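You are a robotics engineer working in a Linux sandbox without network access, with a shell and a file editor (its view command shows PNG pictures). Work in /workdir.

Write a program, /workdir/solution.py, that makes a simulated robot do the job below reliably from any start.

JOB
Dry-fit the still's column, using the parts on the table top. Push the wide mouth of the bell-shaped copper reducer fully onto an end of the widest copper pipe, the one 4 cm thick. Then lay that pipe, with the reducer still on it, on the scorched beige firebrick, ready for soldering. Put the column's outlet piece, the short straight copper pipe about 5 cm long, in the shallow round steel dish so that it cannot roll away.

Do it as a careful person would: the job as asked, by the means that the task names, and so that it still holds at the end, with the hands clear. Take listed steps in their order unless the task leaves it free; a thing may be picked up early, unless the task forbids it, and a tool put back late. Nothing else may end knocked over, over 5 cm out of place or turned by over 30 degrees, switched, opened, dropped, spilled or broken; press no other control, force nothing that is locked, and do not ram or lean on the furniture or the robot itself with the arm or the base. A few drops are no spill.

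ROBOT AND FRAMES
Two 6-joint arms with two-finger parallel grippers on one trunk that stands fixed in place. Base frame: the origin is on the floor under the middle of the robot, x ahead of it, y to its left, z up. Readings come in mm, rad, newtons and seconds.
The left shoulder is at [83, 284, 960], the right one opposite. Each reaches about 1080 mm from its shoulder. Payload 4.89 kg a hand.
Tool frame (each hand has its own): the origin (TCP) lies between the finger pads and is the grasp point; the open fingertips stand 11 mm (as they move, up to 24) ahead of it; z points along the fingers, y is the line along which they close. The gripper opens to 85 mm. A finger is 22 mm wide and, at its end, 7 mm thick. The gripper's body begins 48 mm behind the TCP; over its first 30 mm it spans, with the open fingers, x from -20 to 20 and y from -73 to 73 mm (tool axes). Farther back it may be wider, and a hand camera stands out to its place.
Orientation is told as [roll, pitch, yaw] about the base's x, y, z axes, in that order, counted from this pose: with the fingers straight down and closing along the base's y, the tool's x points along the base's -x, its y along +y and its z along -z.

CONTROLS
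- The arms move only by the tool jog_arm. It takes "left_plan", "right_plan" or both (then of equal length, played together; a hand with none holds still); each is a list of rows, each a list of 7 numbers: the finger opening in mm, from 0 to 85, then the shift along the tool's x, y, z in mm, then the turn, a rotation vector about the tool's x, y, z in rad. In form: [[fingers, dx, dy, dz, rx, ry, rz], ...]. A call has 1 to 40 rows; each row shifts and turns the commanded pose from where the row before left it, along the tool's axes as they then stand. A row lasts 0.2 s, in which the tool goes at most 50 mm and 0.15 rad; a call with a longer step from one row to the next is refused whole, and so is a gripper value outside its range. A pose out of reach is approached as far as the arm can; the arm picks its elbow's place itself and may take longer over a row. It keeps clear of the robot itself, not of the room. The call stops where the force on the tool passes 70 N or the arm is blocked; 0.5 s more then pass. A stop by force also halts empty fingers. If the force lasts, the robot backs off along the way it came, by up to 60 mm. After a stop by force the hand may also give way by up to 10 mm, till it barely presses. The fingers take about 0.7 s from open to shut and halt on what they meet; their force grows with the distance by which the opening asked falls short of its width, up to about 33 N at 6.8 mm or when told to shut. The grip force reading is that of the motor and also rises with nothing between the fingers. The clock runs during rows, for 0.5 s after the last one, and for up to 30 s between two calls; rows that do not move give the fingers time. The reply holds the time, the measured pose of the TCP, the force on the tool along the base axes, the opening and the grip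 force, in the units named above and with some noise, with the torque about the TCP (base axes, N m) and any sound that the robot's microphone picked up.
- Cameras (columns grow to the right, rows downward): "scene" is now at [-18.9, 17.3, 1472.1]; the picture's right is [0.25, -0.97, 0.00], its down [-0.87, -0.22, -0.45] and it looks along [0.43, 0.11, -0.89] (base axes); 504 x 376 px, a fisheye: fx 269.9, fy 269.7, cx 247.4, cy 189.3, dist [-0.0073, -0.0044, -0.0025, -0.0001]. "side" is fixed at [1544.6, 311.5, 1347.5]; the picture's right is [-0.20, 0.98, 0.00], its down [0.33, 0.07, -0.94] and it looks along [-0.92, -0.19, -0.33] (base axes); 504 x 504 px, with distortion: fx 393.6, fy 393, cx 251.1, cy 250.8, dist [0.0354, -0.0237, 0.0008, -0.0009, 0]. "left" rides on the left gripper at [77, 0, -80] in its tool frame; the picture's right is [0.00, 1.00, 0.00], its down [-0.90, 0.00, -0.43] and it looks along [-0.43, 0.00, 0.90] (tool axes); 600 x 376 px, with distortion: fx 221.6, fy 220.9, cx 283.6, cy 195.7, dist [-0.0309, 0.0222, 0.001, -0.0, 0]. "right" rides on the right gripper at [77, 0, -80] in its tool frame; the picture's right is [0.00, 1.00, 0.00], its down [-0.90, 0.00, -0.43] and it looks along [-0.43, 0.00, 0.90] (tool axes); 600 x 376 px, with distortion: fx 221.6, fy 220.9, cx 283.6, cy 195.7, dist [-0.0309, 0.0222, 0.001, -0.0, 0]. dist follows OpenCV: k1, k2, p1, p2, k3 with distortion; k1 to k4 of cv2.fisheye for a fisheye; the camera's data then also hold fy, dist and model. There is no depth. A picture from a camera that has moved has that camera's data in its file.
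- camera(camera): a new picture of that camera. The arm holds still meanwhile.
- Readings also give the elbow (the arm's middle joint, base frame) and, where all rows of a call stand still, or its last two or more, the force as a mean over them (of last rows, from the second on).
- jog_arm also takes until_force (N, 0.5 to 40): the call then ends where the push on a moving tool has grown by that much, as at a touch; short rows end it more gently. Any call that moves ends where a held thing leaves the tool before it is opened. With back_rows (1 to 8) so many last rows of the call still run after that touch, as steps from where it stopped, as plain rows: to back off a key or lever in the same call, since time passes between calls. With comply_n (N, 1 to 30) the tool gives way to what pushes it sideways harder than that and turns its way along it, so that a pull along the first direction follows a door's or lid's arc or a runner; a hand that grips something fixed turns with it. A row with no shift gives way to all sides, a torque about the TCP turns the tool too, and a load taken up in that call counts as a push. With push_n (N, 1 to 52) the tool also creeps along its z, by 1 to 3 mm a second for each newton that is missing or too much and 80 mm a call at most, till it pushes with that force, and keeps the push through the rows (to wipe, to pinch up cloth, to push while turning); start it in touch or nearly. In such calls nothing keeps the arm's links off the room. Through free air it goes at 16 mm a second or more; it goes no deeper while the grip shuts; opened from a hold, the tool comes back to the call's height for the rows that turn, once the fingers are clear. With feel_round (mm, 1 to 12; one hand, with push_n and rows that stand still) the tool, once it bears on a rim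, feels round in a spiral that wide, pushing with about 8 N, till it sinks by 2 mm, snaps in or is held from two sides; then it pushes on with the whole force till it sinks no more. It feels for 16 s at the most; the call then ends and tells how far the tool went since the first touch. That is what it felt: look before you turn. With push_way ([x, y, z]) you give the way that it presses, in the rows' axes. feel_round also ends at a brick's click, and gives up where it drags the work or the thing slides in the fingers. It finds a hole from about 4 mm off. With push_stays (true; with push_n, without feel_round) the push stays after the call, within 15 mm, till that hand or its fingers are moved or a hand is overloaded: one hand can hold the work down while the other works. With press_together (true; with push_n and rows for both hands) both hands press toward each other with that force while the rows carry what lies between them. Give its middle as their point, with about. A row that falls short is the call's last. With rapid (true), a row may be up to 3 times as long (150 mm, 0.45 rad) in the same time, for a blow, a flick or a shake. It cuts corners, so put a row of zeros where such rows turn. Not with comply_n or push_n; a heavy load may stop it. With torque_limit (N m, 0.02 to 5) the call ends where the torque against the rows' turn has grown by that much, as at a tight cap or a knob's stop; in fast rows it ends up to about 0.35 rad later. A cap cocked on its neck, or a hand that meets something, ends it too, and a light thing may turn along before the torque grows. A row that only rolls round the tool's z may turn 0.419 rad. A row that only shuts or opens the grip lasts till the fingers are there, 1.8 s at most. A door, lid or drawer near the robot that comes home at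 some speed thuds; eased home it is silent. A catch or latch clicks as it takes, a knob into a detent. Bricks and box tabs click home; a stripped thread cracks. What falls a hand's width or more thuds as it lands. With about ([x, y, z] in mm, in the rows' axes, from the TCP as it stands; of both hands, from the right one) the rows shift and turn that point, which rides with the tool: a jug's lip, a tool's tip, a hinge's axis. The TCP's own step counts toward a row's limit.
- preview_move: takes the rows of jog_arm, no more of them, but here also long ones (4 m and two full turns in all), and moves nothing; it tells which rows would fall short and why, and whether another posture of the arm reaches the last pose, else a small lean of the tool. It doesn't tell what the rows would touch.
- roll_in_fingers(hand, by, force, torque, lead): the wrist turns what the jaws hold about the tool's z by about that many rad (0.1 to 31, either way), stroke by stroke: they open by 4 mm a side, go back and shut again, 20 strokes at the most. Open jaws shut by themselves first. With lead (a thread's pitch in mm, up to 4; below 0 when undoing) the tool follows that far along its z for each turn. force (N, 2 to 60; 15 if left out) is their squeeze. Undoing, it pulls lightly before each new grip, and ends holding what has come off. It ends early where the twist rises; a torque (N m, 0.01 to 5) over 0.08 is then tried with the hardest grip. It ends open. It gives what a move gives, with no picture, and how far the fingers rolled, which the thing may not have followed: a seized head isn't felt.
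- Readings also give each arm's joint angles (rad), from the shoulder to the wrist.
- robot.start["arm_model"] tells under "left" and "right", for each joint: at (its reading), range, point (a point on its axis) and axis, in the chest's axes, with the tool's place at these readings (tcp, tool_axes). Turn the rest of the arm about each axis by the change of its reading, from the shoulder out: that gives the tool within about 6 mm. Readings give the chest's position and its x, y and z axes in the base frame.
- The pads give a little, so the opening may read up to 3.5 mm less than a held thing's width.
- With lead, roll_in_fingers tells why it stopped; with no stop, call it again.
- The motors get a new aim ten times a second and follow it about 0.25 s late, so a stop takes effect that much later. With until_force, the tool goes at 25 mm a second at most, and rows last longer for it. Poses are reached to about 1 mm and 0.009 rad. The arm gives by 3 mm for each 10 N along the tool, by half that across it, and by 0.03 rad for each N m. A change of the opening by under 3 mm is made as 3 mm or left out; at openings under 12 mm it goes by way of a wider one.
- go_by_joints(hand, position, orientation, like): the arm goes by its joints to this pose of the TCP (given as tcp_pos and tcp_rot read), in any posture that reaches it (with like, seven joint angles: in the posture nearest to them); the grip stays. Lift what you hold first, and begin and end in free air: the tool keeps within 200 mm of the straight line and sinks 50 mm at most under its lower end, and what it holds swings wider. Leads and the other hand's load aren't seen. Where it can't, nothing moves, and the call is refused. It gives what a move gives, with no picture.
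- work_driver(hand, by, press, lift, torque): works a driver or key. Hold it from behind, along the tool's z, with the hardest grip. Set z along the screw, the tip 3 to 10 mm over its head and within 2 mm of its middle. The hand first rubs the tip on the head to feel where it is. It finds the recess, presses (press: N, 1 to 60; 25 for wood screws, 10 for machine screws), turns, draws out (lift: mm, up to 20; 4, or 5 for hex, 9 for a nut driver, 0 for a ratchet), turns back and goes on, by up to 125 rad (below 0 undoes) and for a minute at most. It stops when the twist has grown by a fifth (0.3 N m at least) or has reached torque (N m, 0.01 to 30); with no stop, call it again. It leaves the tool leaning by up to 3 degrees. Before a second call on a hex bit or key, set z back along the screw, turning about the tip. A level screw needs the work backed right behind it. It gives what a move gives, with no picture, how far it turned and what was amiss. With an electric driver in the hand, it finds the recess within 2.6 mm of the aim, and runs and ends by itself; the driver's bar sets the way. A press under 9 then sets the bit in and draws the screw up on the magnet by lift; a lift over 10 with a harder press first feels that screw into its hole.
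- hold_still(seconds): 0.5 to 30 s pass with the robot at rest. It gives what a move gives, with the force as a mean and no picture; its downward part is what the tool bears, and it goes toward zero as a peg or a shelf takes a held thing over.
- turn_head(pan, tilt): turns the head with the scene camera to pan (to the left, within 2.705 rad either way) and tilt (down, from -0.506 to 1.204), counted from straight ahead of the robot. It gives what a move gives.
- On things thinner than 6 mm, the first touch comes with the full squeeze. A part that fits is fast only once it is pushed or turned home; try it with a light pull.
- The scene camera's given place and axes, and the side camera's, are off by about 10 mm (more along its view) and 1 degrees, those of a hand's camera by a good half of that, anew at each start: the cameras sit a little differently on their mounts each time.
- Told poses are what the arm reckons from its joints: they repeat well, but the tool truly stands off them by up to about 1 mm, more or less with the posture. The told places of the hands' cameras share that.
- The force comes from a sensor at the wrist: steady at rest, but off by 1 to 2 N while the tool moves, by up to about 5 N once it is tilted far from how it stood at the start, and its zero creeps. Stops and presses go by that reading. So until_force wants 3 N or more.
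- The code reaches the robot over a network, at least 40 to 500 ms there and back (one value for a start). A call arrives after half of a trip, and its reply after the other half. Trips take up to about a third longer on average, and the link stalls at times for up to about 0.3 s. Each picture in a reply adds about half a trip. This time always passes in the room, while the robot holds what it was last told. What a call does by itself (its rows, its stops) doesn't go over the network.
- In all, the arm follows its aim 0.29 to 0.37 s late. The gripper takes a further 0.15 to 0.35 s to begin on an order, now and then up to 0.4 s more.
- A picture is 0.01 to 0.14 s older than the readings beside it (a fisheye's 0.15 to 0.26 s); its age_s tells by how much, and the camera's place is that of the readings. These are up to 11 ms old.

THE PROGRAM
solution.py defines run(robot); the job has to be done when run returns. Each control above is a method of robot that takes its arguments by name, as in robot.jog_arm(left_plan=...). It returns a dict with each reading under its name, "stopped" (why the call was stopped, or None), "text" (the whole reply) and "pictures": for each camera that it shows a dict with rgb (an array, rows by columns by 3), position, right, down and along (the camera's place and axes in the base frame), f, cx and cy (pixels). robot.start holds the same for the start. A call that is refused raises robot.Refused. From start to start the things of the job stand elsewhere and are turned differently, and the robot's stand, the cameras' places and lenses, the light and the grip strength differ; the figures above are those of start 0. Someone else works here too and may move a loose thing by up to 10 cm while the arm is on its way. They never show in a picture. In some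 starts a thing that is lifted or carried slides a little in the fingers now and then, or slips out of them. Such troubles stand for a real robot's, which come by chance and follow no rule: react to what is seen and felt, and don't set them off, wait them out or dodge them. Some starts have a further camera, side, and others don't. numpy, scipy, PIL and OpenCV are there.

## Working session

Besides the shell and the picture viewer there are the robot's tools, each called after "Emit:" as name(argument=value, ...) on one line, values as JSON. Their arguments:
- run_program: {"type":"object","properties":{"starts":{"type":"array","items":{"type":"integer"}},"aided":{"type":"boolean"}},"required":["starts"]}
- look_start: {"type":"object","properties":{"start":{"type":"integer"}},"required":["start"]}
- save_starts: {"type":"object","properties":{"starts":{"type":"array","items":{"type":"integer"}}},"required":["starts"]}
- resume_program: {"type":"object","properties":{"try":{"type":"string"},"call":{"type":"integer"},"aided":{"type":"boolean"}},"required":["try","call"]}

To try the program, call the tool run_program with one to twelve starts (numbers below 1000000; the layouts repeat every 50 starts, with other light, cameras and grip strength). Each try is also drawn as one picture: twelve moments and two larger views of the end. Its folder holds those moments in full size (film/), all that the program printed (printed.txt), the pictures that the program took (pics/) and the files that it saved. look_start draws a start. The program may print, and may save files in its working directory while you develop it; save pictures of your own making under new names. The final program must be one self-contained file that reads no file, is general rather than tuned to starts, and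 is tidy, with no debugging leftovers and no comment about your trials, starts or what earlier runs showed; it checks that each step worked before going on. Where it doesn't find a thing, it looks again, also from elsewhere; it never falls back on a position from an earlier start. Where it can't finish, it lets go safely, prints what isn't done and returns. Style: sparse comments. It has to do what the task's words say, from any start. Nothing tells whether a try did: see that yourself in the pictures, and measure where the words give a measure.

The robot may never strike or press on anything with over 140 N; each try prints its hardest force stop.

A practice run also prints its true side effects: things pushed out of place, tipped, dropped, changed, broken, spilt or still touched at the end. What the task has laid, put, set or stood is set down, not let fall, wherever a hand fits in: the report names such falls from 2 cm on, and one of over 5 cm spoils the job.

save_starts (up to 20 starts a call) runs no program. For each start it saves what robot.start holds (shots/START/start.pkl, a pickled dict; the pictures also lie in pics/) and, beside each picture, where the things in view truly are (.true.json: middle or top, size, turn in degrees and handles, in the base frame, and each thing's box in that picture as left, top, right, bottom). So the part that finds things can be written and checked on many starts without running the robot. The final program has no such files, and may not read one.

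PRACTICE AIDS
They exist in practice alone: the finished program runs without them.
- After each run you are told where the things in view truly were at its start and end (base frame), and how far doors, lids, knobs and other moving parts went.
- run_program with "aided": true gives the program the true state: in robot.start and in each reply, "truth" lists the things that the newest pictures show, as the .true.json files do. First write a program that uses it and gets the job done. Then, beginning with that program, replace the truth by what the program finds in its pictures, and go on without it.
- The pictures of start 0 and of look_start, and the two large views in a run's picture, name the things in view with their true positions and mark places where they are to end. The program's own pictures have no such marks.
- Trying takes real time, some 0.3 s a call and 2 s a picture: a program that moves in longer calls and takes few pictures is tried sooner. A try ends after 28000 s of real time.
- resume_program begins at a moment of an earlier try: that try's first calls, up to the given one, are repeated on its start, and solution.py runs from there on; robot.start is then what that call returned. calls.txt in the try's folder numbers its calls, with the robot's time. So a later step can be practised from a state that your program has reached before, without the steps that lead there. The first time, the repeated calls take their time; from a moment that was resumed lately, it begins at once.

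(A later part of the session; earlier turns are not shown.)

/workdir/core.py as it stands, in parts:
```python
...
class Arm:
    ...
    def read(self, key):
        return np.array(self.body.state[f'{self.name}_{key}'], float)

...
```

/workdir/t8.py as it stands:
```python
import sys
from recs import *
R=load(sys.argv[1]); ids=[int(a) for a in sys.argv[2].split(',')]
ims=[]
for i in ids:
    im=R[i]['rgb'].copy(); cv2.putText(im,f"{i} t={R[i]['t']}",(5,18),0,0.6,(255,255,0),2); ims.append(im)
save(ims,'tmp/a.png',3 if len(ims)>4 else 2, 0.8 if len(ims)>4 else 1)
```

```bash
cd /workdir; cat src/c_arms.py; cat src/b_things.py
```

```text
# ---------------------------------------------------------------- the robot

WRIST, REACH, WINDING = 242., 895., 2.8
STILL = [0.] * 6


class Body:
    """The robot's controls, with its latest readings."""

    def __init__(self, robot):
        self.robot, self.state = robot, dict(robot.start)
        self.left, self.right = self.arms = Arm(self, 'left', 1), Arm(self, 'right', -1)
        self.snapped = False

    def call(self, control, **arguments):
        try:
            reply = getattr(self.robot, control)(**arguments)
        except self.robot.Refused as refusal:
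            raise Trouble(f'{control} was refused: {refusal}') from refusal
        self.state.update(reply)
        heard = ' '.join(line for line in reply['text'].splitlines() if line.startswith('heard'))
        self.snapped = (self.snapped or 'snap' in heard) and 'pop' not in heard
        lost = [arm.let_go(fell=True) for arm in self.arms if arm.has_lost_load(reply.get('stopped') or '')]
        if lost:
            raise Trouble(f'the {lost[0].name} slipped out of the fingers')
        return reply

    def jog(self, plans, **options):
        """Plays each arm's rows; tells whether an expected touch ended them."""
        length = max(len(rows) for rows in plans.values())
        for first in range(0, length, 40):
            arguments = {f'{arm.name}_plan': [[float(value) for value in (arm.opening, *row)]
                                              for row in (rows + [STILL] * length)[first:min(first + 40, length)]]
                         for arm, rows in plans.items()}
            stop = self.call('jog_arm', **arguments, **options)['stopped']
            if stop and 'until_force' in options and 'as much as was asked' in stop:
                return True
            if stop:
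                raise Trouble(stop)
        return False


class Arm:
    def __init__(self, body, name, side):
        self.body, self.name, self.side = body, name, side
        state = body.state
        self.shoulder = np.array(state['chest position']) + state['arm_model'][name]['point'][0]
        picture = state['pictures'][name]
        axes = Rot.from_matrix(np.c_[picture['right'], picture['down'], picture['along']]).as_matrix()
        self.mount = self.told_mount = (picture['position'] - self.position) @ self.axes, self.axes.T @ axes
        self.opening = 85.
        self.load = self.hold = None

    @property
    def other(self):
        return self.body.left if self is self.body.right else self.body.right

    def read(self, key):
        return np.array(self.body.state[f'{self.name}_{key}'], float)

    @property
    def position(self):
        return self.read('tcp_pos')

    @property
    def axes(self):
        return Rot.from_euler('xyz', self.read('tcp_rot')).as_matrix() @ upright(0)

    @property
    def gap(self):
        return float(self.read('finger_gap'))

    @property
    def force(self):
        return self.read('wrist_force')

    def heading(self, position):
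        """The yaw of the hand at which the last joint is in the middle of its range."""
        x, y, _ = position - self.shoulder
        return np.arctan2(y, x) + 0.2 * self.side

    def wound(self, position, yaw):
        middle = self.heading(position)
        return middle + wrap(yaw - middle)

    def workable(self, position, yaw):
        middle = self.heading(position)
        return np.clip(self.wound(position, yaw), middle - WINDING, middle + WINDING)

    def yaw(self, axes=None):
        x, y, _ = (self.axes if axes is None else axes)[:, 1]
        return np.arctan2(-x, y)

    def serves(self, pose):
        return pose[1] * self.side > -330

    def strain(self, position, axes):
        """How far the wrist would stand beyond its reach."""
        return np.linalg.norm(position - WRIST * axes[:, 2] - self.shoulder) - REACH

    def drawn_in(self, position, axes):
        outward = unit((position - self.shoulder) * [1, 1, 0])
        return position - 1.15 * max(self.strain(position, axes), 0) * outward

    def leaned_in(self, position, axes):
        pivot = np.cross(unit((position - self.shoulder) * [1, 1, 0]), UP)
        for angle in np.arange(0, 0.4, 0.02):
            leaned = Rot.from_rotvec(angle * pivot).as_matrix() @ axes
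            if self.strain(position, leaned) <= 0:
                return leaned
        raise Trouble(f'{np.round(position)} is out of reach of the {self.name} arm')

    def rows_to(self, position, axes, step):
        here, facing = self.position, self.axes
        yaws = self.wound(here, self.yaw(facing)), self.wound(position, self.yaw(axes))
        tilts = [Rot.from_euler('z', -yaw) * Rot.from_matrix(a) for yaw, a in zip(yaws, (facing, axes))]
        swing, nod = yaws[1] - yaws[0], (tilts[1] * tilts[0].inv()).as_rotvec()
        count = int(max(np.linalg.norm(position - here) / step, (abs(swing) + np.linalg.norm(nod)) / 0.11)) + 1
        rows = []
        for t in np.arange(1, count + 1) / count:
            then = (Rot.from_euler('z', yaws[0] + t * swing) * Rot.from_rotvec(t * nod) * tilts[0]).as_matrix()
            rows.append([*(position - here) @ facing / count, *Rot.from_matrix(facing.T @ then).as_rotvec()])
            facing = then
        return rows

    def move(self, position, axes=None, within=10., step=None):
        axes = self.axes if axes is None else axes
        for _ in range(3):
            self.body.jog({self: self.rows_to(position, axes, step or (15 if self.load else 40))})
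            miss = max(np.linalg.norm(position - self.position), 150 * Rot.from_matrix(self.axes.T @ axes).magnitude())
            if miss < within:
                return
        if miss > max(within, 4):
            raise Trouble(f'the {self.name} hand fell {miss:.0f} mm short')

    def shift(self, offset, step=10):
        self.body.jog({self: self.rows_to(self.position + offset, self.axes, step)})

    def feel_to(self, position, force):
        """Goes slowly toward a place; tells whether something was met on the way."""
        return self.body.jog({self: self.rows_to(position, self.axes, 3)}, until_force=force)

    def press(self, force, way, rows, about=None):
        options = {} if about is None else {'about': about.tolist()}
        self.body.jog({self: rows}, push_n=force, push_way=(way @ self.axes).tolist(), **options)

    def grip(self, opening):
        self.opening = opening
        self.body.jog({self: [STILL]})

    def rest(self):
        self.body.jog({self: [STILL] * 2})
        return self.force

    def take(self, thing):
        self.load = thing
        self.hold = pose_of((thing.pose[:3] - self.position) @ self.axes, axis_of(thing.pose) @ self.axes)

    def load_pose(self):
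        return pose_of(self.position + self.axes @ self.hold[:3], self.axes @ axis_of(self.hold))

    def placing(self, pose):
        """The hand's position and axes that give its load this pose, with the jaws closing level."""
        axes = frame(axis_of(pose), UP) @ frame(axis_of(self.hold), -UP).T
        return pose[:3] - axes @ self.hold[:3], axes

    def has_lost_load(self, stop):
        return self.load is not None and (self.gap < 4 or ('left the tool' in stop and f'{self.name} hand' in stop))

    def let_go(self, fell=False):
        thing, self.load = self.load, None
        thing.pose, thing.fell = self.load_pose(), fell
        return thing

    def shoot(self):
        picture = self.body.call('camera', camera=self.name)['pictures'][self.name]
        return *undistort(picture), self.position, self.axes, self.gap

    def room_view(self, shot):
        rgb, lens, position, axes, gap = shot
        hulls = gripper_hulls(gap) + ([self.load.hull(self.hold)] if self.load else [])
        hulls = [position + hull @ axes.T for hull in hulls]
        return View(rgb, lens, position + axes @ self.mount[0], axes @ self.mount[1], hulls)

    def look(self):
        shot = self.shoot()
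        if self.load:
            self.see_load(shot)
        return self.room_view(shot)

    def holds_level(self):
        self.see_load(self.shoot())
        return abs(self.load_pose()[4]) < 0.1

    def calibrate(self, shots):
        self.mount = true_mount(View(np.mean([shot[0] for shot in shots], 0), shots[0][1], *self.told_mount))

    def see_load(self, shot):
        """Measures how the load sits between the fingers; tells whether it is held well."""
        views, shape = [View(*shot[:2], *self.mount)], self.load.held
        lengthwise = [0] if isinstance(self.load, Pipe) else np.arange(-9, 10, 1.5)
        slides = grid(lengthwise, [0], np.arange(-10, 15, 1.5), [0], np.arange(-0.36, 0.37, 0.04))
        poses = self.hold * [1, 0, 1, 1, 1] + slides
        poses[:, 3] = np.pi / 2 * np.round(poses[:, 3] / (np.pi / 2))
        best = poses[np.argmax(match(views, shape, poses))]
        spread = np.array([1. if len(lengthwise) > 1 else 0, 0.7, 1, 0.01, 0.03])
        best = refine(views, shape, best, spread, (1, 0))
        if match(views, shape, best)[0] < 0.2:
            return False
        self.hold = best
        return self.gap > self.load.width - 4


# ---------------------------------------------------------------- the things of the job

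PIPE_R, PIPE_HALF = 20.65, 154.5
REDUCER_R, REDUCER_HALF, SOCKET = 22.1, 34., 27.5
OUTLET_R, OUTLET_HALF = 7.5, 23.2
BRICK_HALF, BRICK_BEVEL = (114.3, 57.1, 16.), 3.
DISH_R, DISH_HALF, DISH_FLOOR = 74., 21., -7.
SEATED = PIPE_HALF + REDUCER_HALF - SOCKET

PIPE_END = Turned(2, [(-70, PIPE_R, 0, PIPE_R, 1)], [(0, PIPE_R, 1, 2)])
PIPE_STRETCH = Turned(14, [(-50, PIPE_R, 50, PIPE_R, 1)])
LOW, HIGH = np.array([300, -720]), np.array([1020, 720])


def turned(spacing, parts):
    return Turned(spacing, *(sum(lists, []) for lists in zip(*parts)))


class Thing:
    """What a thing looks like, how to search for it and look at it, and where it was last seen."""

    sure = 0.22
    rests = ()          # (height of the middle, rise) in which it can lie
    stands = ()         # (ahead, aside, height) of the TCP for close views
    step, yaws, level, descent = 5, (0,), 2, (2, 1)
    spread = (3, 3, 2, 0.1, 0.05)
    width = reach = weight = 0.
    either_way = True

    def __init__(self, name, outline, parts, coarse, fine):
        self.name = name
        self.fine, self.coarse = outline(fine, parts), outline(coarse, parts)
        self.parts = [outline(fine, [part]) for part in parts]
        self.pose, self.leads, self.fell = None, [], False

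    @property
    def heavy(self):
        """Whether the wrist can feel its weight."""
        return self.weight > 2

    def certainty(self, views, pose):
        """Low unless every part of the outline is seen."""
        return (match(views, self.fine, pose)[0] + min(match(views, part, pose)[0] for part in self.parts)) / 2

    def coppery(self, views, pose):
        """A small bonus for copper things where the colour bears them out."""
        points = pose[:3] + np.linspace(-self.reach, self.reach, 9)[:, None] * axis_of(pose)
        colours = np.concatenate([view.colours(points) for view in views] + [np.zeros((1, 3))])
        return np.clip(np.median((colours[:, 0] - colours[:, 2]) / (colours.sum(1) + 30)), 0, 0.13) if self.width else 0

    def settle(self, views, pose, table, levels=(2, 1, 0)):
        lowest = table + min(height for height, _ in self.rests) - 2
        pose = refine(views, self.fine, pose, self.spread, levels, np.array([np.inf, np.inf, 8, np.inf, 0.15]), lowest)
        return self.certainty(views, pose), pose

    def promising(self, views, places):
        """The places around which the views show the most edges."""
        total, count = np.zeros((2, len(places)))
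        for view in views:
            density = np.sqrt(blur((view.field(1)[..., :2] ** 2).sum(2), 7))
            u, v = np.clip(view.project(places), 0, np.array(density.shape[::-1]) - 1).astype(int).T
            free = view.free[v, u] * view.covers(places, 0)
            total += density[v, u] * free
            count += free
        return places[np.argsort(-total / (count + 0.5))[:max(4000, len(places) // 5)]]

    def complete(self, _views, seed):
        return seed

    def search(self, views, table, low=LOW, high=HIGH, lifts=(0,)):
        """Candidates (certainty, pose), best first, for the thing lying within a box."""
        xy = grid(*(np.arange(a, b, self.step) for a, b in zip(low, high)))
        seeds = []
        for height, rise in self.rests:
            for lift in lifts:
                places = self.promising(views, np.c_[xy, np.full(len(xy), table + lift + height)])
                yaws = self.yaws if abs(rise) < 1 else [0]
                seeds += [np.c_[places, np.tile([np.radians(yaw), rise], (len(places), 1))] for yaw in yaws]
        seeds = np.concatenate(seeds)
        seeds = seeds[np.argsort(-match(views, self.coarse, seeds, self.level))[:5000]]
        found = []
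        while len(seeds) and len(found) < 14:
            found.append(self.settle(views, self.complete(views, seeds[0]), table, self.descent))
            apart = np.linalg.norm(seeds[:, :3] - seeds[0, :3], axis=1) > 0.5 * self.coarse.size
            seeds = seeds[apart | (axis_of(seeds) @ axis_of(seeds[0]) < 0.8)]
        distinct = []
        for certainty, pose in sorted(found, key=lambda one: -one[0] - self.coppery(views, one[1])):
            if all(np.linalg.norm(pose[:3] - other[:3]) > 25 for _, other in distinct):
                distinct.append((certainty, pose))
        return distinct

    def hull(self, pose):
        r = self.width / 2 + 3
        ring = direction(np.arange(12) * np.pi / 6)[:, [2, 0, 1]] * r
        rings = np.concatenate([ring + [s, 0, 0] for s in np.linspace(-self.reach, self.reach, 24)])
        return pose[:3] + rings @ frame(axis_of(pose), UP + 1e-6).T


class Pipe(Thing):
    rests = ((PIPE_R, 0),)
    stands = ((-35, 60, 130), (90, -50, 130), (0, 0, 110))
    yaws = range(0, 180, 6)
    spread = (3, 3, 2, 0.02, 0.015)
    width, reach, weight = 2 * PIPE_R, PIPE_HALF, 4.4
    balance = 13.       # where to grasp it, between its balance points without the reducer and with it
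    held = Turned(4, [(-120, PIPE_R, 120, PIPE_R, 1)])

    def __init__(self, name='wide pipe', length=PIPE_HALF, far_end=([], [(PIPE_HALF, PIPE_R, 1, 1.5)])):
        sides = [(-PIPE_HALF, PIPE_R, length, PIPE_R, 0.6)]
        super().__init__(name, turned, [(sides, []), ([], [(-PIPE_HALF, PIPE_R, -1, 1.5)]), far_end], 14, 4)
        self.coarse = PIPE_STRETCH

    def complete(self, views, seed):
        """Slides the whole outline along a stretch of pipe."""
        seed = refine(views, self.coarse, seed, (3, 3, 3, 0.05, 0.05), (2, 1), np.array([30, 30, 8, 1, 0.15]))
        poses = np.array([shifted(way, s) for way in (seed, turned_round(seed)) for s in range(-150, 151, 3)])
        return poses[np.argmax(match(views, self.fine, poses, 2))]

    def has_slid(self, views, pose):
        """Whether the outline fits better farther along, which the sides alone would not show."""
        slides = np.arange(-110, 111, 2)
        fits = match(views, self.fine, np.array([shifted(pose, s) for s in slides]))
        return fits.max() > fits[np.abs(slides) <= 8].max() + 0.04


class Reducer(Thing):
    """Its axis points out of the wide mouth."""

    sides = [(2.5, REDUCER_R, REDUCER_HALF, REDUCER_R, 1), (-17.5, 9.2, 0.5, 20, 1), (-34, 8.8, -17.5, 8.8, 1)]
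    rims = [(REDUCER_HALF, 21.1, 1, 1), (2.5, REDUCER_R, -1, 0.6), (-34, 8.8, -1, 1)]
    sure = 0.27
    rests = ((20.5, 0.35), (REDUCER_R, 0), (REDUCER_HALF, -np.pi / 2))
    stands = ((20, 45, 90), (20, -45, 90), (10, 0, 70))
    yaws = range(0, 360, 15)
    spread = (3, 3, 2, 0.15, 0.1)
    width, reach, weight = 2 * REDUCER_R, REDUCER_HALF, 0.8
    either_way = False
    held = Turned(2, [(2.5, REDUCER_R, REDUCER_HALF, REDUCER_R, 0.5)],
                  [(REDUCER_HALF, REDUCER_R, 1, 1), (REDUCER_HALF, PIPE_R, 1, 1), (2.5, REDUCER_R, -1, 1)])

    def __init__(self):
        parts = [(self.sides[:1], self.rims[1:2]), ([], self.rims[:1]), (self.sides[1:], self.rims[2:])]
        super().__init__('reducer', turned, parts, 12, 3)


class Column(Pipe):
    """The wide pipe with the reducer on the end that its axis points to."""

    stands = ((-45, 60, 140), (150, -50, 140), (50, 0, 120))
    reach, weight = SEATED + REDUCER_HALF, 5.2
    balance = 25.
    either_way = False

    def __init__(self):
        sides = [(SEATED - s0, r0, SEATED - s1, r1, 1.5) for s0, r0, s1, r1, _ in Reducer.sides]
        rims = [(SEATED - s, r, -facing, 1) for s, r, facing, _ in Reducer.rims[1:]]
        super().__init__('pipe with the reducer', PIPE_HALF - SOCKET, (sides, rims))


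class Outlet(Thing):
    sure = 0.18
    rests = ((OUTLET_R, 0),)
    stands = ((20, 45, 85), (20, -45, 85), (10, 0, 75))
    step, yaws, level, descent = 4, range(0, 180, 12), 1, (1, 1)
    spread = (3, 3, 1.5, 0.1, 0.02)
    width, reach, weight = 2 * OUTLET_R, OUTLET_HALF, 0.2
    held = Turned(2, [(-OUTLET_HALF, OUTLET_R, OUTLET_HALF, OUTLET_R, 1)],
                  [(OUTLET_HALF * way, OUTLET_R, way, 1) for way in (-1, 1)])

    def __init__(self):
        r, half = OUTLET_R, OUTLET_HALF
        # Sides that run on beyond the ends belong to a longer pipe.
        sides = [(-half, r, half, r, 1)] + [(way * (half + 6), r, way * (half + 26), r, -1) for way in (-1, 1)]
        parts = [(sides, []), ([], [(half, r - 0.4, 1, 1)]), ([], [(-half, r - 0.4, -1, 1)])]
        super().__init__('short pipe', turned, parts, 10, 3)
        self.shading = Turned(4, [(-0.8 * half, inner, 0.8 * half, inner, 1) for inner in np.arange(0.7, r + 1, 1.4)])

    def complete(self, views, seed):
        """Tries the places close around, since the mirror image in the sheet matches the rough outline too."""
        offsets = grid(range(-6, 7, 3), range(-14, 15, 2), [0], (-0.12, 0, 0.12), [0])
        offsets[:, :3] = offsets[:, :3] @ frame(axis_of(seed), UP).T
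        poses = seed + offsets
        return poses[np.argmax(match(views, self.fine, poses) + match(views, self.shading, poses, 0))]

    def certainty(self, views, pose):
        """Its shading too has to run straight along it, which tells it from an elbow."""
        ends = (1.6 * match(views, end, pose)[0] for end in self.parts[1:])
        return min(match(views, self.fine, pose)[0], match(views, self.shading, pose, 0)[0], *ends)


class Dish(Thing):
    rests = ((DISH_HALF, np.pi / 2),)
    stands = ((15, 30, 62), (15, -30, 62))
    step, spread = 6, (4, 4, 3, 0, 0)

    def __init__(self):
        super().__init__('dish', turned, [([], [(DISH_HALF, DISH_R, 1, 1), (DISH_FLOOR, 57, 1, 0.4)])], 20, 6)

    def offset(self, pose):
        return (pose - self.pose)[:3] * [1, 1, 0]

    def holds(self, pose):
        return np.linalg.norm(self.offset(pose)) < 55 and abs(pose[2] - self.pose[2] - DISH_FLOOR - OUTLET_R) < 8

    def overhangs(self, pose):
        return 60 < np.linalg.norm(self.offset(pose)) < DISH_R + 12

    def promising(self, _views, places):
        return places


class Brick(Thing):
    rests = ((BRICK_HALF[2], 0),)
    stands = ((60, 95, 110), (-50, 95, 110), (20, -25, 110))
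    step, yaws, level = 10, range(0, 180, 6), 3
    spread = (5, 5, 1, 0.04, 0)

    def __init__(self):
        a, b, c, d = grid((-1, 1), (-1, 1), [1]) * BRICK_HALF - BRICK_BEVEL * UP
        parts = [[(a, c)], [(b, d)], [(a, b), (c, d)]]
        super().__init__('firebrick', lambda spacing, some: Wire(spacing, sum(some, [])), parts, 28, 6)

    def distance(self, point):
        """How far a point lies outside the brick, seen from above."""
        local = (point - self.pose[:3]) @ frame(axis_of(self.pose), UP)
        return np.linalg.norm(np.maximum(np.abs(local) - BRICK_HALF, 0)[:2])

    def settle(self, views, pose, table, levels=(2, 1, 0)):
        """Starts from the best place along its length, since the long edges fit all along."""
        poses = np.array([shifted(pose, s) for s in range(-120, 121, 4)])
        return super().settle(views, poses[np.argmax(match(views, self.fine, poses, 2))], table, levels)

    def promising(self, _views, places):
        return places
```

```bash
cd /workdir; python3 t8.py 037_start162 41,45,47,56,65,70,76,83,84,90,97,99,110,123,130,133; ls runs/037_start162/film
```

```text
00_0s.png
01_33s.png
02_88s.png
03_120s.png
04_150s.png
05_190s.png
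06_242s.png
07_305s.png
08_378s.png
09_493s.png
10_618s.png
11_758s.png
```

View /workdir/runs/037_start162/film.png

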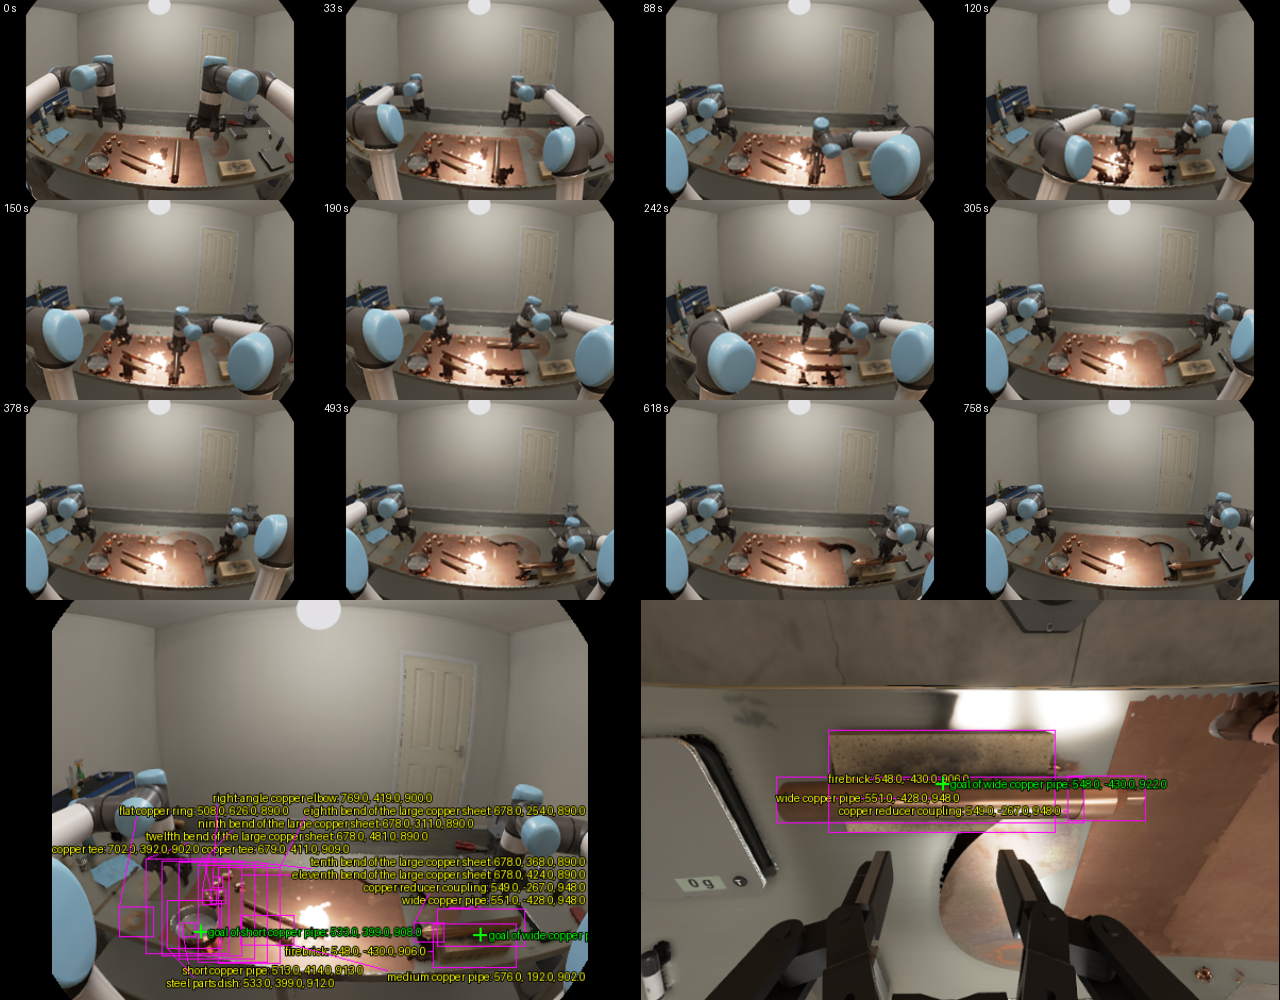

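View /workdir/tmp/a.png

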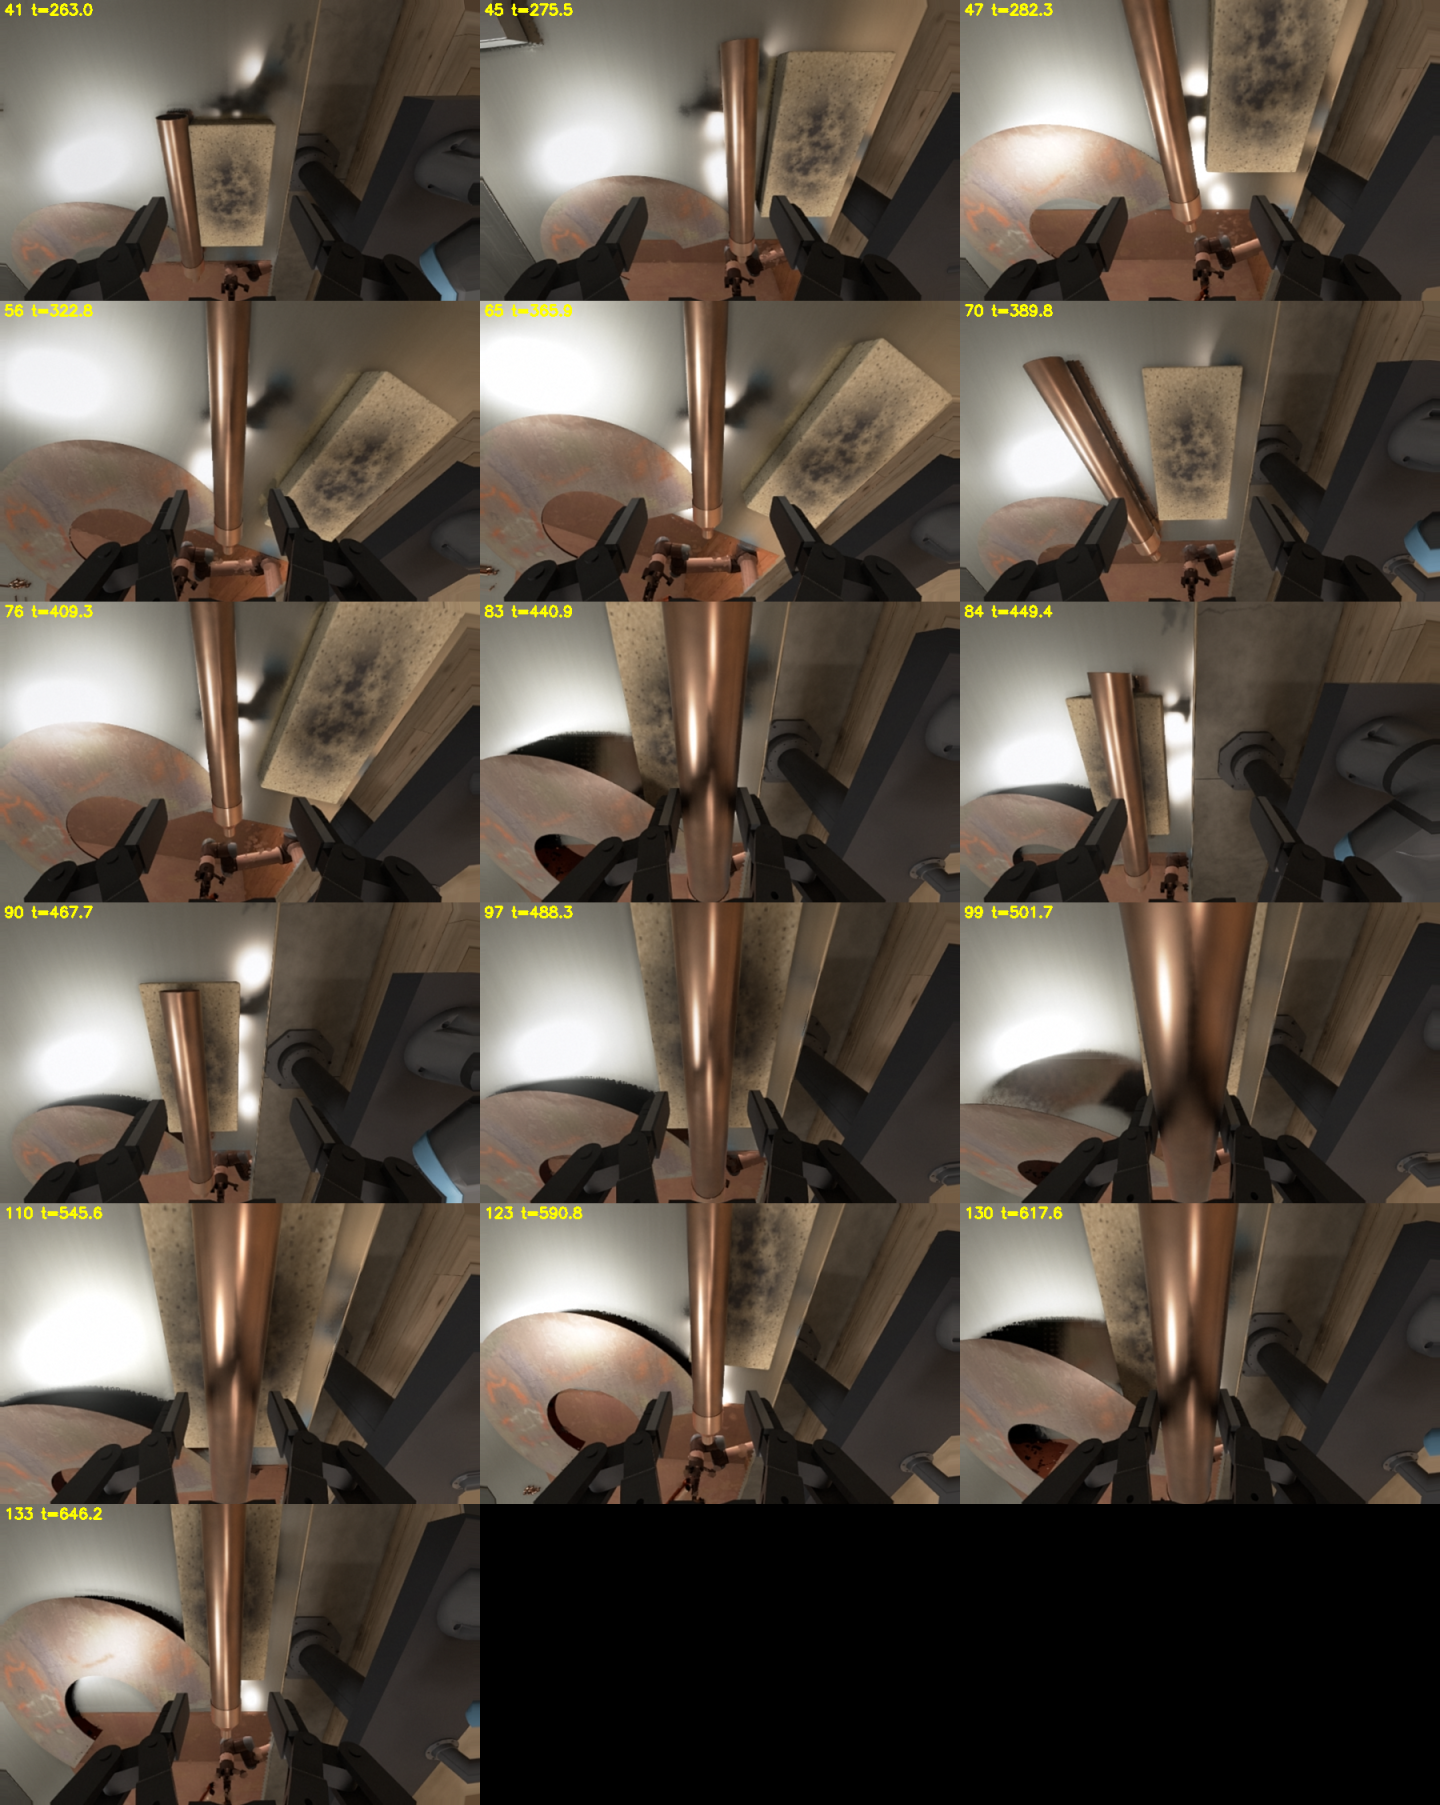

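```bash
cd /workdir; for f in runs/*/log.txt; do if grep -q "heard: pop" $f; then echo $f; grep -n "heard\|TROUBLE\|push_home\|join ->" $f | cut -c1-150; fi; done; echo ---; grep -l "pipe with the reducer slipped" runs/*/log.txt
```

```text
runs/013_start0/log.txt
75: 157.6    39 heard: snap
79: 163.1    39 push_home [703.29, -57.81, 963.02] [-0.01, 1.0, -0.01] [0.0, -0.5, 0.1] -> False 
81: 166.8    39 heard: pop
125: 231.6    42 heard: snap
129: 237.2    42 push_home [703.58, -57.7, 962.72] [-0.01, 1.0, -0.02] [0.2, 0.0, 0.2] -> True 
130: 240.6    42 join -> None 
168: 300.6    48 TROUBLE in locate the firebrick was not found
178: 317.5    50 TROUBLE in locate the pipe with the reducer slipped out of the fingers
207: 377.6    54 TROUBLE in locate the pipe with the reducer slipped out of the fingers
226: 410.9    59 TROUBLE in locate the pipe with the reducer slipped out of the fingers
268: 485.7    66 TROUBLE in pick the pipe with the reducer could not be picked up
305: 541.1    68 TROUBLE in pick the pipe with the reducer could not be picked up
318: 570.8    70 TROUBLE in locate the left hand fell 32 mm short
329: 590.4    72 TROUBLE in locate the left hand fell 35 mm short
350: 632.4    79 TROUBLE in locate the left hand fell 34 mm short
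361: 652.8    81 TROUBLE in locate the left hand fell 47 mm short
377: 679.7    86 TROUBLE in locate the left hand fell 54 mm short
388: 699.4    89 TROUBLE in locate the left hand fell 34 mm short
runs/037_start162/log.txt
71: 163.2    43 TROUBLE in line_up the right hand had a poor hold
117: 231.6    46 heard: snap
121: 236.4    46 push_home [651.92, 2.77, 968.83] [0.0, 1.0, -0.0] [-0.5, 0.1, -0.7] [-0.05, -0.04, 0.0] -> True 
122: 239.9    46 join -> None 
127: 251.5    46 TROUBLE injected pipe with the reducer [645.7, -453.2, 1015.5]
128: 258.4    46 heard: pop
129: 258.4    46 TROUBLE in locate the pipe with the reducer slipped out of the fingers
130: 261.5    46 heard: snap
131: 263.0    46 heard: pop
198: 384.8    61 heard: thud
199: 384.8    61 TROUBLE in locate the pipe with the reducer slipped out of the fingers
234: 444.6    67 TROUBLE in set_down the pipe with the reducer slipped out of the fingers
368: 676.7    98 TROUBLE injected short pipe [675.0, 288.4, 973.0]
369: 684.0    98 TROUBLE in locate the short pipe slipped out of the fingers
---
runs/013_start0/log.txt
runs/021_start1/log.txt
runs/031_start117/log.txt
runs/036_start151/log.txt
runs/036_start153/log.txt
runs/036_start160/log.txt
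runs/036_start163/log.txt
runs/037_start162/log.txt
runs/037_start163/log.txt
```

```bash
cd /workdir; cat src/z_dev.py
```

```text
# ---- dev harness
import sys, pickle, time, traceback, functools
LOG = open('log.txt', 'w'); REC = []; BODY = []
np.set_printoptions(suppress=True, precision=1, linewidth=200)
def _f(x):
    if isinstance(x, (Thing, Arm)): return x.name
    if isinstance(x, np.ndarray) and x.shape == (5,): return str(np.round(np.r_[x[:3], np.degrees(x[3:])], 1).tolist())
    if isinstance(x, np.ndarray) and x.size <= 3: return str(np.round(x, 2).tolist())
    if isinstance(x, (float, np.floating)): return f'{x:.2f}'
    if isinstance(x, (tuple, list)): return '(' + ','.join(_f(v) for v in x[:2]) + ')'
    if isinstance(x, (bool, np.bool_, int, str)) or x is None: return str(x)
    return '.'
def say(*a):
    print(f"{BODY[0].state['time']:6.1f} {time.process_time():5.0f}", *a, file=LOG, flush=True)
def _trace(cls, name, extra=None, args=True):
    raw = cls.__dict__[name]; fn = raw.__func__ if isinstance(raw, staticmethod) else raw
    @functools.wraps(fn)
    def w(*a, **k):
        try: r = fn(*a, **k)
        except Trouble as t:
            if not getattr(t, 'said', 0): t.said = 1; say('TROUBLE in', name, t); print('TROUBLE', BODY[0].state['time'], name, str(t)[:90])
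            raise
        say(name, *[_f(v) for v in a if args and _f(v) not in ('.', '(.,.)', '(.)')], '->', _f(r), extra(*a) if extra else '')
        return r
    setattr(cls, name, staticmethod(w) if isinstance(raw, staticmethod) else w)
_th = table_height
def table_height(*a):
    r = _th(*a); say('table', r); return r
_init = Body.__init__
def _i(self, robot): BODY.append(self); _init(self, robot)
Body.__init__ = _i
_shoot = Arm.shoot
def _s(self):
    s = _shoot(self)
    REC.append(dict(cam=self.name, t=self.body.state['time'], rgb=np.clip(s[0], 0, 255).astype(np.uint8), rest=(*s[1:4], gripper_hulls(s[4]) + ([self.load.hull(self.hold)] if self.load else [])), mount=self.mount, truth=self.body.state.get('truth')))
    say('  shot', len(REC) - 1, self.name, _f(self.position)); return s
Arm.shoot = _s
_call = Body.call
def _c(self, control, **a):
    try: return _call(self, control, **a)
    finally:
        for l in self.state['text'].split('\n'):
            if l.startswith('heard'): say(l)
        if control == 'jog_arm' and sys.exc_info()[0] is None and self.state.get('stopped'): say('stop', self.state['stopped'][:70])
Body.call = _c
_trace(Thing, 'search', args=False, extra=lambda s, *a: s.name)
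_trace(Job, 'survey', lambda s: f'table {s.table} mounts {[_f(a.mount[0]) for a in s.body.arms]}')
_trace(Job, 'locate', lambda s, a, t: _f(t.pose))
_cert = Thing.settle
def _st(self, views, pose, table, levels=(2, 1, 0)):
    c, p = _cert(self, views, pose, table, levels)
    if len(levels) == 3: say('settle', self.name, _f(c), _f(p), [round(float(match(views, q, p)[0]), 2) for q in [self.fine] + self.parts], 'red', _f(float(self.coppery(views, p))))
    return c, p
Thing.settle = _st
_trace(Job, 'still_there')
def _slid(self, views, pose, _o=Pipe.has_slid):
    sl = np.arange(-110, 111, 2); f = match(views, self.fine, np.array([shifted(pose, s) for s in sl]))
    say('has_slid', sl[f.argmax()], '%.3f' % (f.max() - f[np.abs(sl) <= 8].max())); return _o(self, views, pose)
Pipe.has_slid = _slid
_trace(Arm, 'holds_level', lambda a: _f(a.load_pose()))
for _n in ('find_pipe_end', 'line_up', 'hook_on', 'push_home', 'pick', 'set_down', 'put_back', 'join', 'lay_column', 'stow_outlet', 'finger_room', 'tip_over', 'swing_clear', 'take_by_ends'): _trace(Job, _n)
_trace(Job, 'lift', lambda s, a, t: f"gap {a.gap} gf {a.read('gripper_force')} F {_f(a.force)} T {_f(a.read('ft_torque'))}")
_trace(Arm, 'see_load', lambda a, s: _f(a.hold))
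_trace(Arm, 'feel_to', lambda a, *r: f'{_f(a.position)} F {_f(a.force)}')
_trace(Arm, 'press', lambda a, *r: f"{r[0]} {_f(a.position)} F {_f(a.force)} T {_f(a.read('ft_torque'))}", False)
_trace(Arm, 'rest', lambda a: 'Ty %.3f' % (a.read('ft_torque') @ a.axes[:, 1]))
_trace(Job, 'depth', None, False)
def run(robot):
    job = Job(robot)
    try: job.run()
    except Exception: traceback.print_exc(limit=-3)
    pickle.dump(REC, open('rec.pkl', 'wb'))
```

```bash
cd /workdir; for r in 037_start163 037_start159 037_start157 036_start151 036_start153 036_start160; do echo == $r; grep "heard\|TROUBLE\|locate .*reducer ->\|locate .*firebrick\|set_down" runs/$r/log.txt | awk '$1>200' | cut -c1-140; done
```

```text
== 037_start163
 201.5    48 locate right firebrick -> None [600.1, -429.7, 906.7, 90.0, 0.0]
 201.5    48 TROUBLE injected pipe with the reducer [600.5, -415.1, 1014.8]
 207.8    48 TROUBLE in set_down the pipe with the reducer slipped out of the fingers
 229.3    53 locate right pipe with the reducer -> None [600.7, -427.4, 939.7, 89.6, 1.1]
 255.1    54 locate right firebrick -> None [600.2, -429.6, 906.4, 89.9, 0.0]
 272.7    54 set_down right [600.2, -426.6, 943.1, 89.9, 0.0] -> None 
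 280.6    54 locate right pipe with the reducer -> None [600.4, -426.2, 941.2, 89.7, 0.5]
 316.5    55 TROUBLE injected short pipe [624.0, 425.1, 972.0]
 326.2    55 TROUBLE in locate the short pipe slipped out of the fingers
 441.0    59 set_down left [567.4, 434.7, 913.0, 75.5, 0.0] -> None 
== 037_start159
 221.4    50 TROUBLE injected short pipe [696.7, 398.7, 976.1]
 228.9    50 TROUBLE in locate the short pipe slipped out of the fingers
 271.6    54 set_down left [585.3, 469.2, 914.0, 84.6, 0.0] -> None 
== 037_start157
 222.4    49 TROUBLE injected short pipe [830.9, 309.7, 974.1]
 227.2    49 TROUBLE in locate the short pipe slipped out of the fingers
 274.4    52 set_down left [563.5, 512.6, 912.4, 87.6, 0.0] -> None 
== 036_start151
 295.1    60 heard: snap
 312.4    60 TROUBLE injected pipe with the reducer [698.6, -241.4, 1014.8]
 319.3    60 TROUBLE in locate the pipe with the reducer slipped out of the fingers
 346.7    64 locate right pipe with the reducer -> None [700.4, -254.9, 910.3, 90.1, 1.3]
 376.4    65 locate right firebrick -> None [599.8, -428.6, 903.8, 90.1, 0.0]
 397.4    65 set_down right [599.8, -425.6, 940.5, 90.1, 0.0] -> None 
 404.8    65 locate right pipe with the reducer -> None [599.6, -425.3, 941.9, 90.2, 0.7]
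 467.5    66 set_down left [574.3, 409.5, 913.1, 85.0, 0.0] -> None 
== 036_start153
 203.4    57 heard: snap
 223.2    58 TROUBLE injected pipe with the reducer [599.8, -323.7, 1013.3]
 229.4    58 TROUBLE in locate the pipe with the reducer slipped out of the fingers
 248.4    62 locate right pipe with the reducer -> None [598.9, -337.0, 940.2, 89.6, 0.9]
 269.5    63 locate right firebrick -> None [599.7, -329.5, 903.6, 90.0, 0.0]
 282.4    63 set_down right [599.7, -326.5, 940.2, 90.0, 0.0] -> None 
 287.5    64 locate right pipe with the reducer -> None [600.5, -326.0, 940.5, 90.1, 0.6]
 329.9    65 set_down left [586.3, 513.5, 913.5, 89.8, 0.0] -> None 
== 036_start160
 202.4    60 heard: snap
 215.7    60 TROUBLE injected pipe with the reducer [648.8, -229.1, 1013.9]
 221.5    60 TROUBLE in locate the pipe with the reducer slipped out of the fingers
 241.1    65 locate right pipe with the reducer -> None [645.7, -243.3, 907.9, 91.7, 1.6]
 263.9    66 locate right firebrick -> None [548.5, -378.4, 902.9, 90.2, 0.0]
 276.1    66 set_down right [548.5, -375.4, 939.5, 90.2, 0.0] -> None 
 282.7    66 locate right pipe with the reducer -> None [549.5, -375.3, 940.1, 90.7, 0.4]
 323.6    67 set_down left [534.9, 472.5, 913.6, 86.9, 0.0] -> None 
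```

```bash
cd /workdir; python3 - <<'E'
import glob,re
n=0
for f in sorted(glob.glob('runs/*/log.txt')):
    L=open(f).read().splitlines()
    run=f.split('/')[1]
    if int(run[:3])<18: continue
    n+=1
    inj=[l for l in L if 'injected' in l]
    for i,l in enumerate(L):
        if 'slipped out' in l or 'poor hold' in l:
            t=float(l.split()[0])
            if any(0<=t-float(j.split()[0])<12 for j in inj): continue
            prev=[p for p in L[max(0,i-40):i] if 'see_load' in p][-4:]
            print(run,l[:100])
            for p in prev: print('      ',p)
print(n)
E
```

```text
020_start9  121.8    67 TROUBLE in join the wide pipe slipped out of the fingers
020_start9  322.9    80 TROUBLE in set_down the short pipe slipped out of the fingers
        256.6    78 see_load right -> True [12.9, 0.0, 6.4, -180.0, 12.8]
        259.6    78 see_load right -> True [12.9, 0.1, 6.5, -179.9, 12.5]
        317.4    80 see_load left -> True [-1.0, -0.0, 20.6, 180.5, -0.5]
        319.9    80 see_load left -> True [-2.1, 0.0, 22.2, 180.1, -1.4]
022_start20  103.2    93 TROUBLE in lift the wide pipe slipped out of the fingers
025_start72  121.7    54 TROUBLE in lift the reducer slipped out of the fingers
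028_start40  255.7    42 TROUBLE in locate the short pipe slipped out of the fingers
        178.6    41 see_load right -> True [16.3, 0.0, 2.3, -179.8, 14.4]
        188.4    41 see_load right -> True [16.3, 0.1, 4.6, -179.8, 14.5]
        191.6    41 see_load right -> True [16.3, 0.0, 7.7, -179.7, 15.1]
031_start117  234.2    73 TROUBLE in join the reducer slipped out of the fingers
        207.8    72 see_load right -> True [14.0, -0.0, 2.8, -179.9, 14.8]
031_start117  395.9    92 TROUBLE in locate the pipe with the reducer slipped out of the fingers
        370.8    89 see_load right -> True [-17.4, -0.3, 34.4, 179.4, 40.0]
        379.4    90 see_load right -> True [-17.4, -0.2, 42.2, 180.4, 42.9]
        384.1    90 see_load right -> True [-17.4, -0.4, 42.2, 180.4, 42.8]
        389.0    91 see_load right -> False [-17.4, -0.4, 42.2, 180.4, 42.8]
032_start117  185.4    62 TROUBLE in lift the reducer slipped out of the fingers
        159.9    61 see_load right -> True [13.5, 0.0, 2.6, -179.8, 14.3]
032_start117  220.6    70 TROUBLE in lift the reducer slipped out of the fingers
        159.9    61 see_load right -> True [13.5, 0.0, 2.6, -179.8, 14.3]
032_start117  258.7    79 TROUBLE in lift the reducer slipped out of the fingers
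033_start172  236.7    55 TROUBLE in set_down the short pipe slipped out of the fingers
        176.3    54 see_load right -> True [14.2, 0.1, 0.6, -179.9, 16.1]
        179.2    54 see_load right -> True [14.2, 0.2, 0.5, -179.9, 16.2]
        233.3    55 see_load left -> True [-0.6, -0.1, 22.7, 180.8, -1.9]
        235.1    55 see_load left -> True [-1.1, -0.1, 23.6, 180.5, -2.0]
033_start177  135.2    48 TROUBLE in lift the reducer slipped out of the fingers
        105.2    47 see_load right -> True [13.1, -0.1, 2.3, 179.8, 14.7]
033_start184  113.4    49 TROUBLE in lift the wide pipe slipped out of the fingers
035_start154  146.5    54 TROUBLE in line_up the right hand had a poor hold
         95.3    53 see_load right -> True [14.6, 0.0, 15.1, 180.3, 15.0]
        124.9    54 see_load right -> True [14.6, 0.1, 17.2, 180.1, 6.5]
035_start154  185.8    55 TROUBLE in line_up the left hand had a poor hold
        124.9    54 see_load right -> True [14.6, 0.1, 17.2, 180.1, 6.5]
        165.4    55 see_load right -> True [14.2, -0.0, 1.3, 179.9, 15.6]
        169.5    55 see_load right -> True [14.2, -0.1, 1.4, 179.9, 15.3]
        169.5    55 see_load left -> True [-18.6, -0.1, 15.5, 0.1, -10.5]
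035_start159   85.3    47 TROUBLE in lift the wide pipe slipped out of the fingers
035_start159  169.0    54 TROUBLE in line_up the right hand had a poor hold
        116.9    53 see_load right -> True [14.1, -0.3, 11.6, -180.3, 15.4]
        146.1    54 see_load right -> True [14.1, -0.0, 19.0, -180.0, -0.3]
035_start181  111.2    58 TROUBLE in lift the wide pipe slipped out of the fingers
036_start151  199.5    53 TROUBLE in join the wide pipe slipped out of the fingers
        164.0    52 see_load right -> True [14.5, -0.2, 4.1, 180.0, 18.8]
037_start162  163.2    43 TROUBLE in line_up the right hand had a poor hold
         97.5    43 see_load right -> True [14.3, 0.0, 1.9, 180.0, 15.4]
        135.9    43 see_load right -> True [14.3, -0.2, 15.9, 180.0, 1.3]
037_start162  384.8    61 TROUBLE in locate the pipe with the reducer slipped out of the fingers
        381.8    61 see_load right -> True [24.1, -0.1, 10.1, -180.0, 2.4]
        381.8    61 see_load right -> True [24.1, -0.1, 10.9, -180.0, 2.5]
037_start162  444.6    67 TROUBLE in set_down the pipe with the reducer slipped out of the fingers
        426.1    66 see_load right -> True [24.9, -0.1, 11.7, -180.0, 2.6]
        428.8    66 see_load right -> True [24.9, -0.1, 13.9, -180.1, 1.6]
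        434.3    67 see_load right -> True [24.9, -0.1, 20.0, -180.1, 0.9]
        440.9    67 see_load right -> True [24.9, -0.2, 24.0, -180.2, 1.5]
68
```

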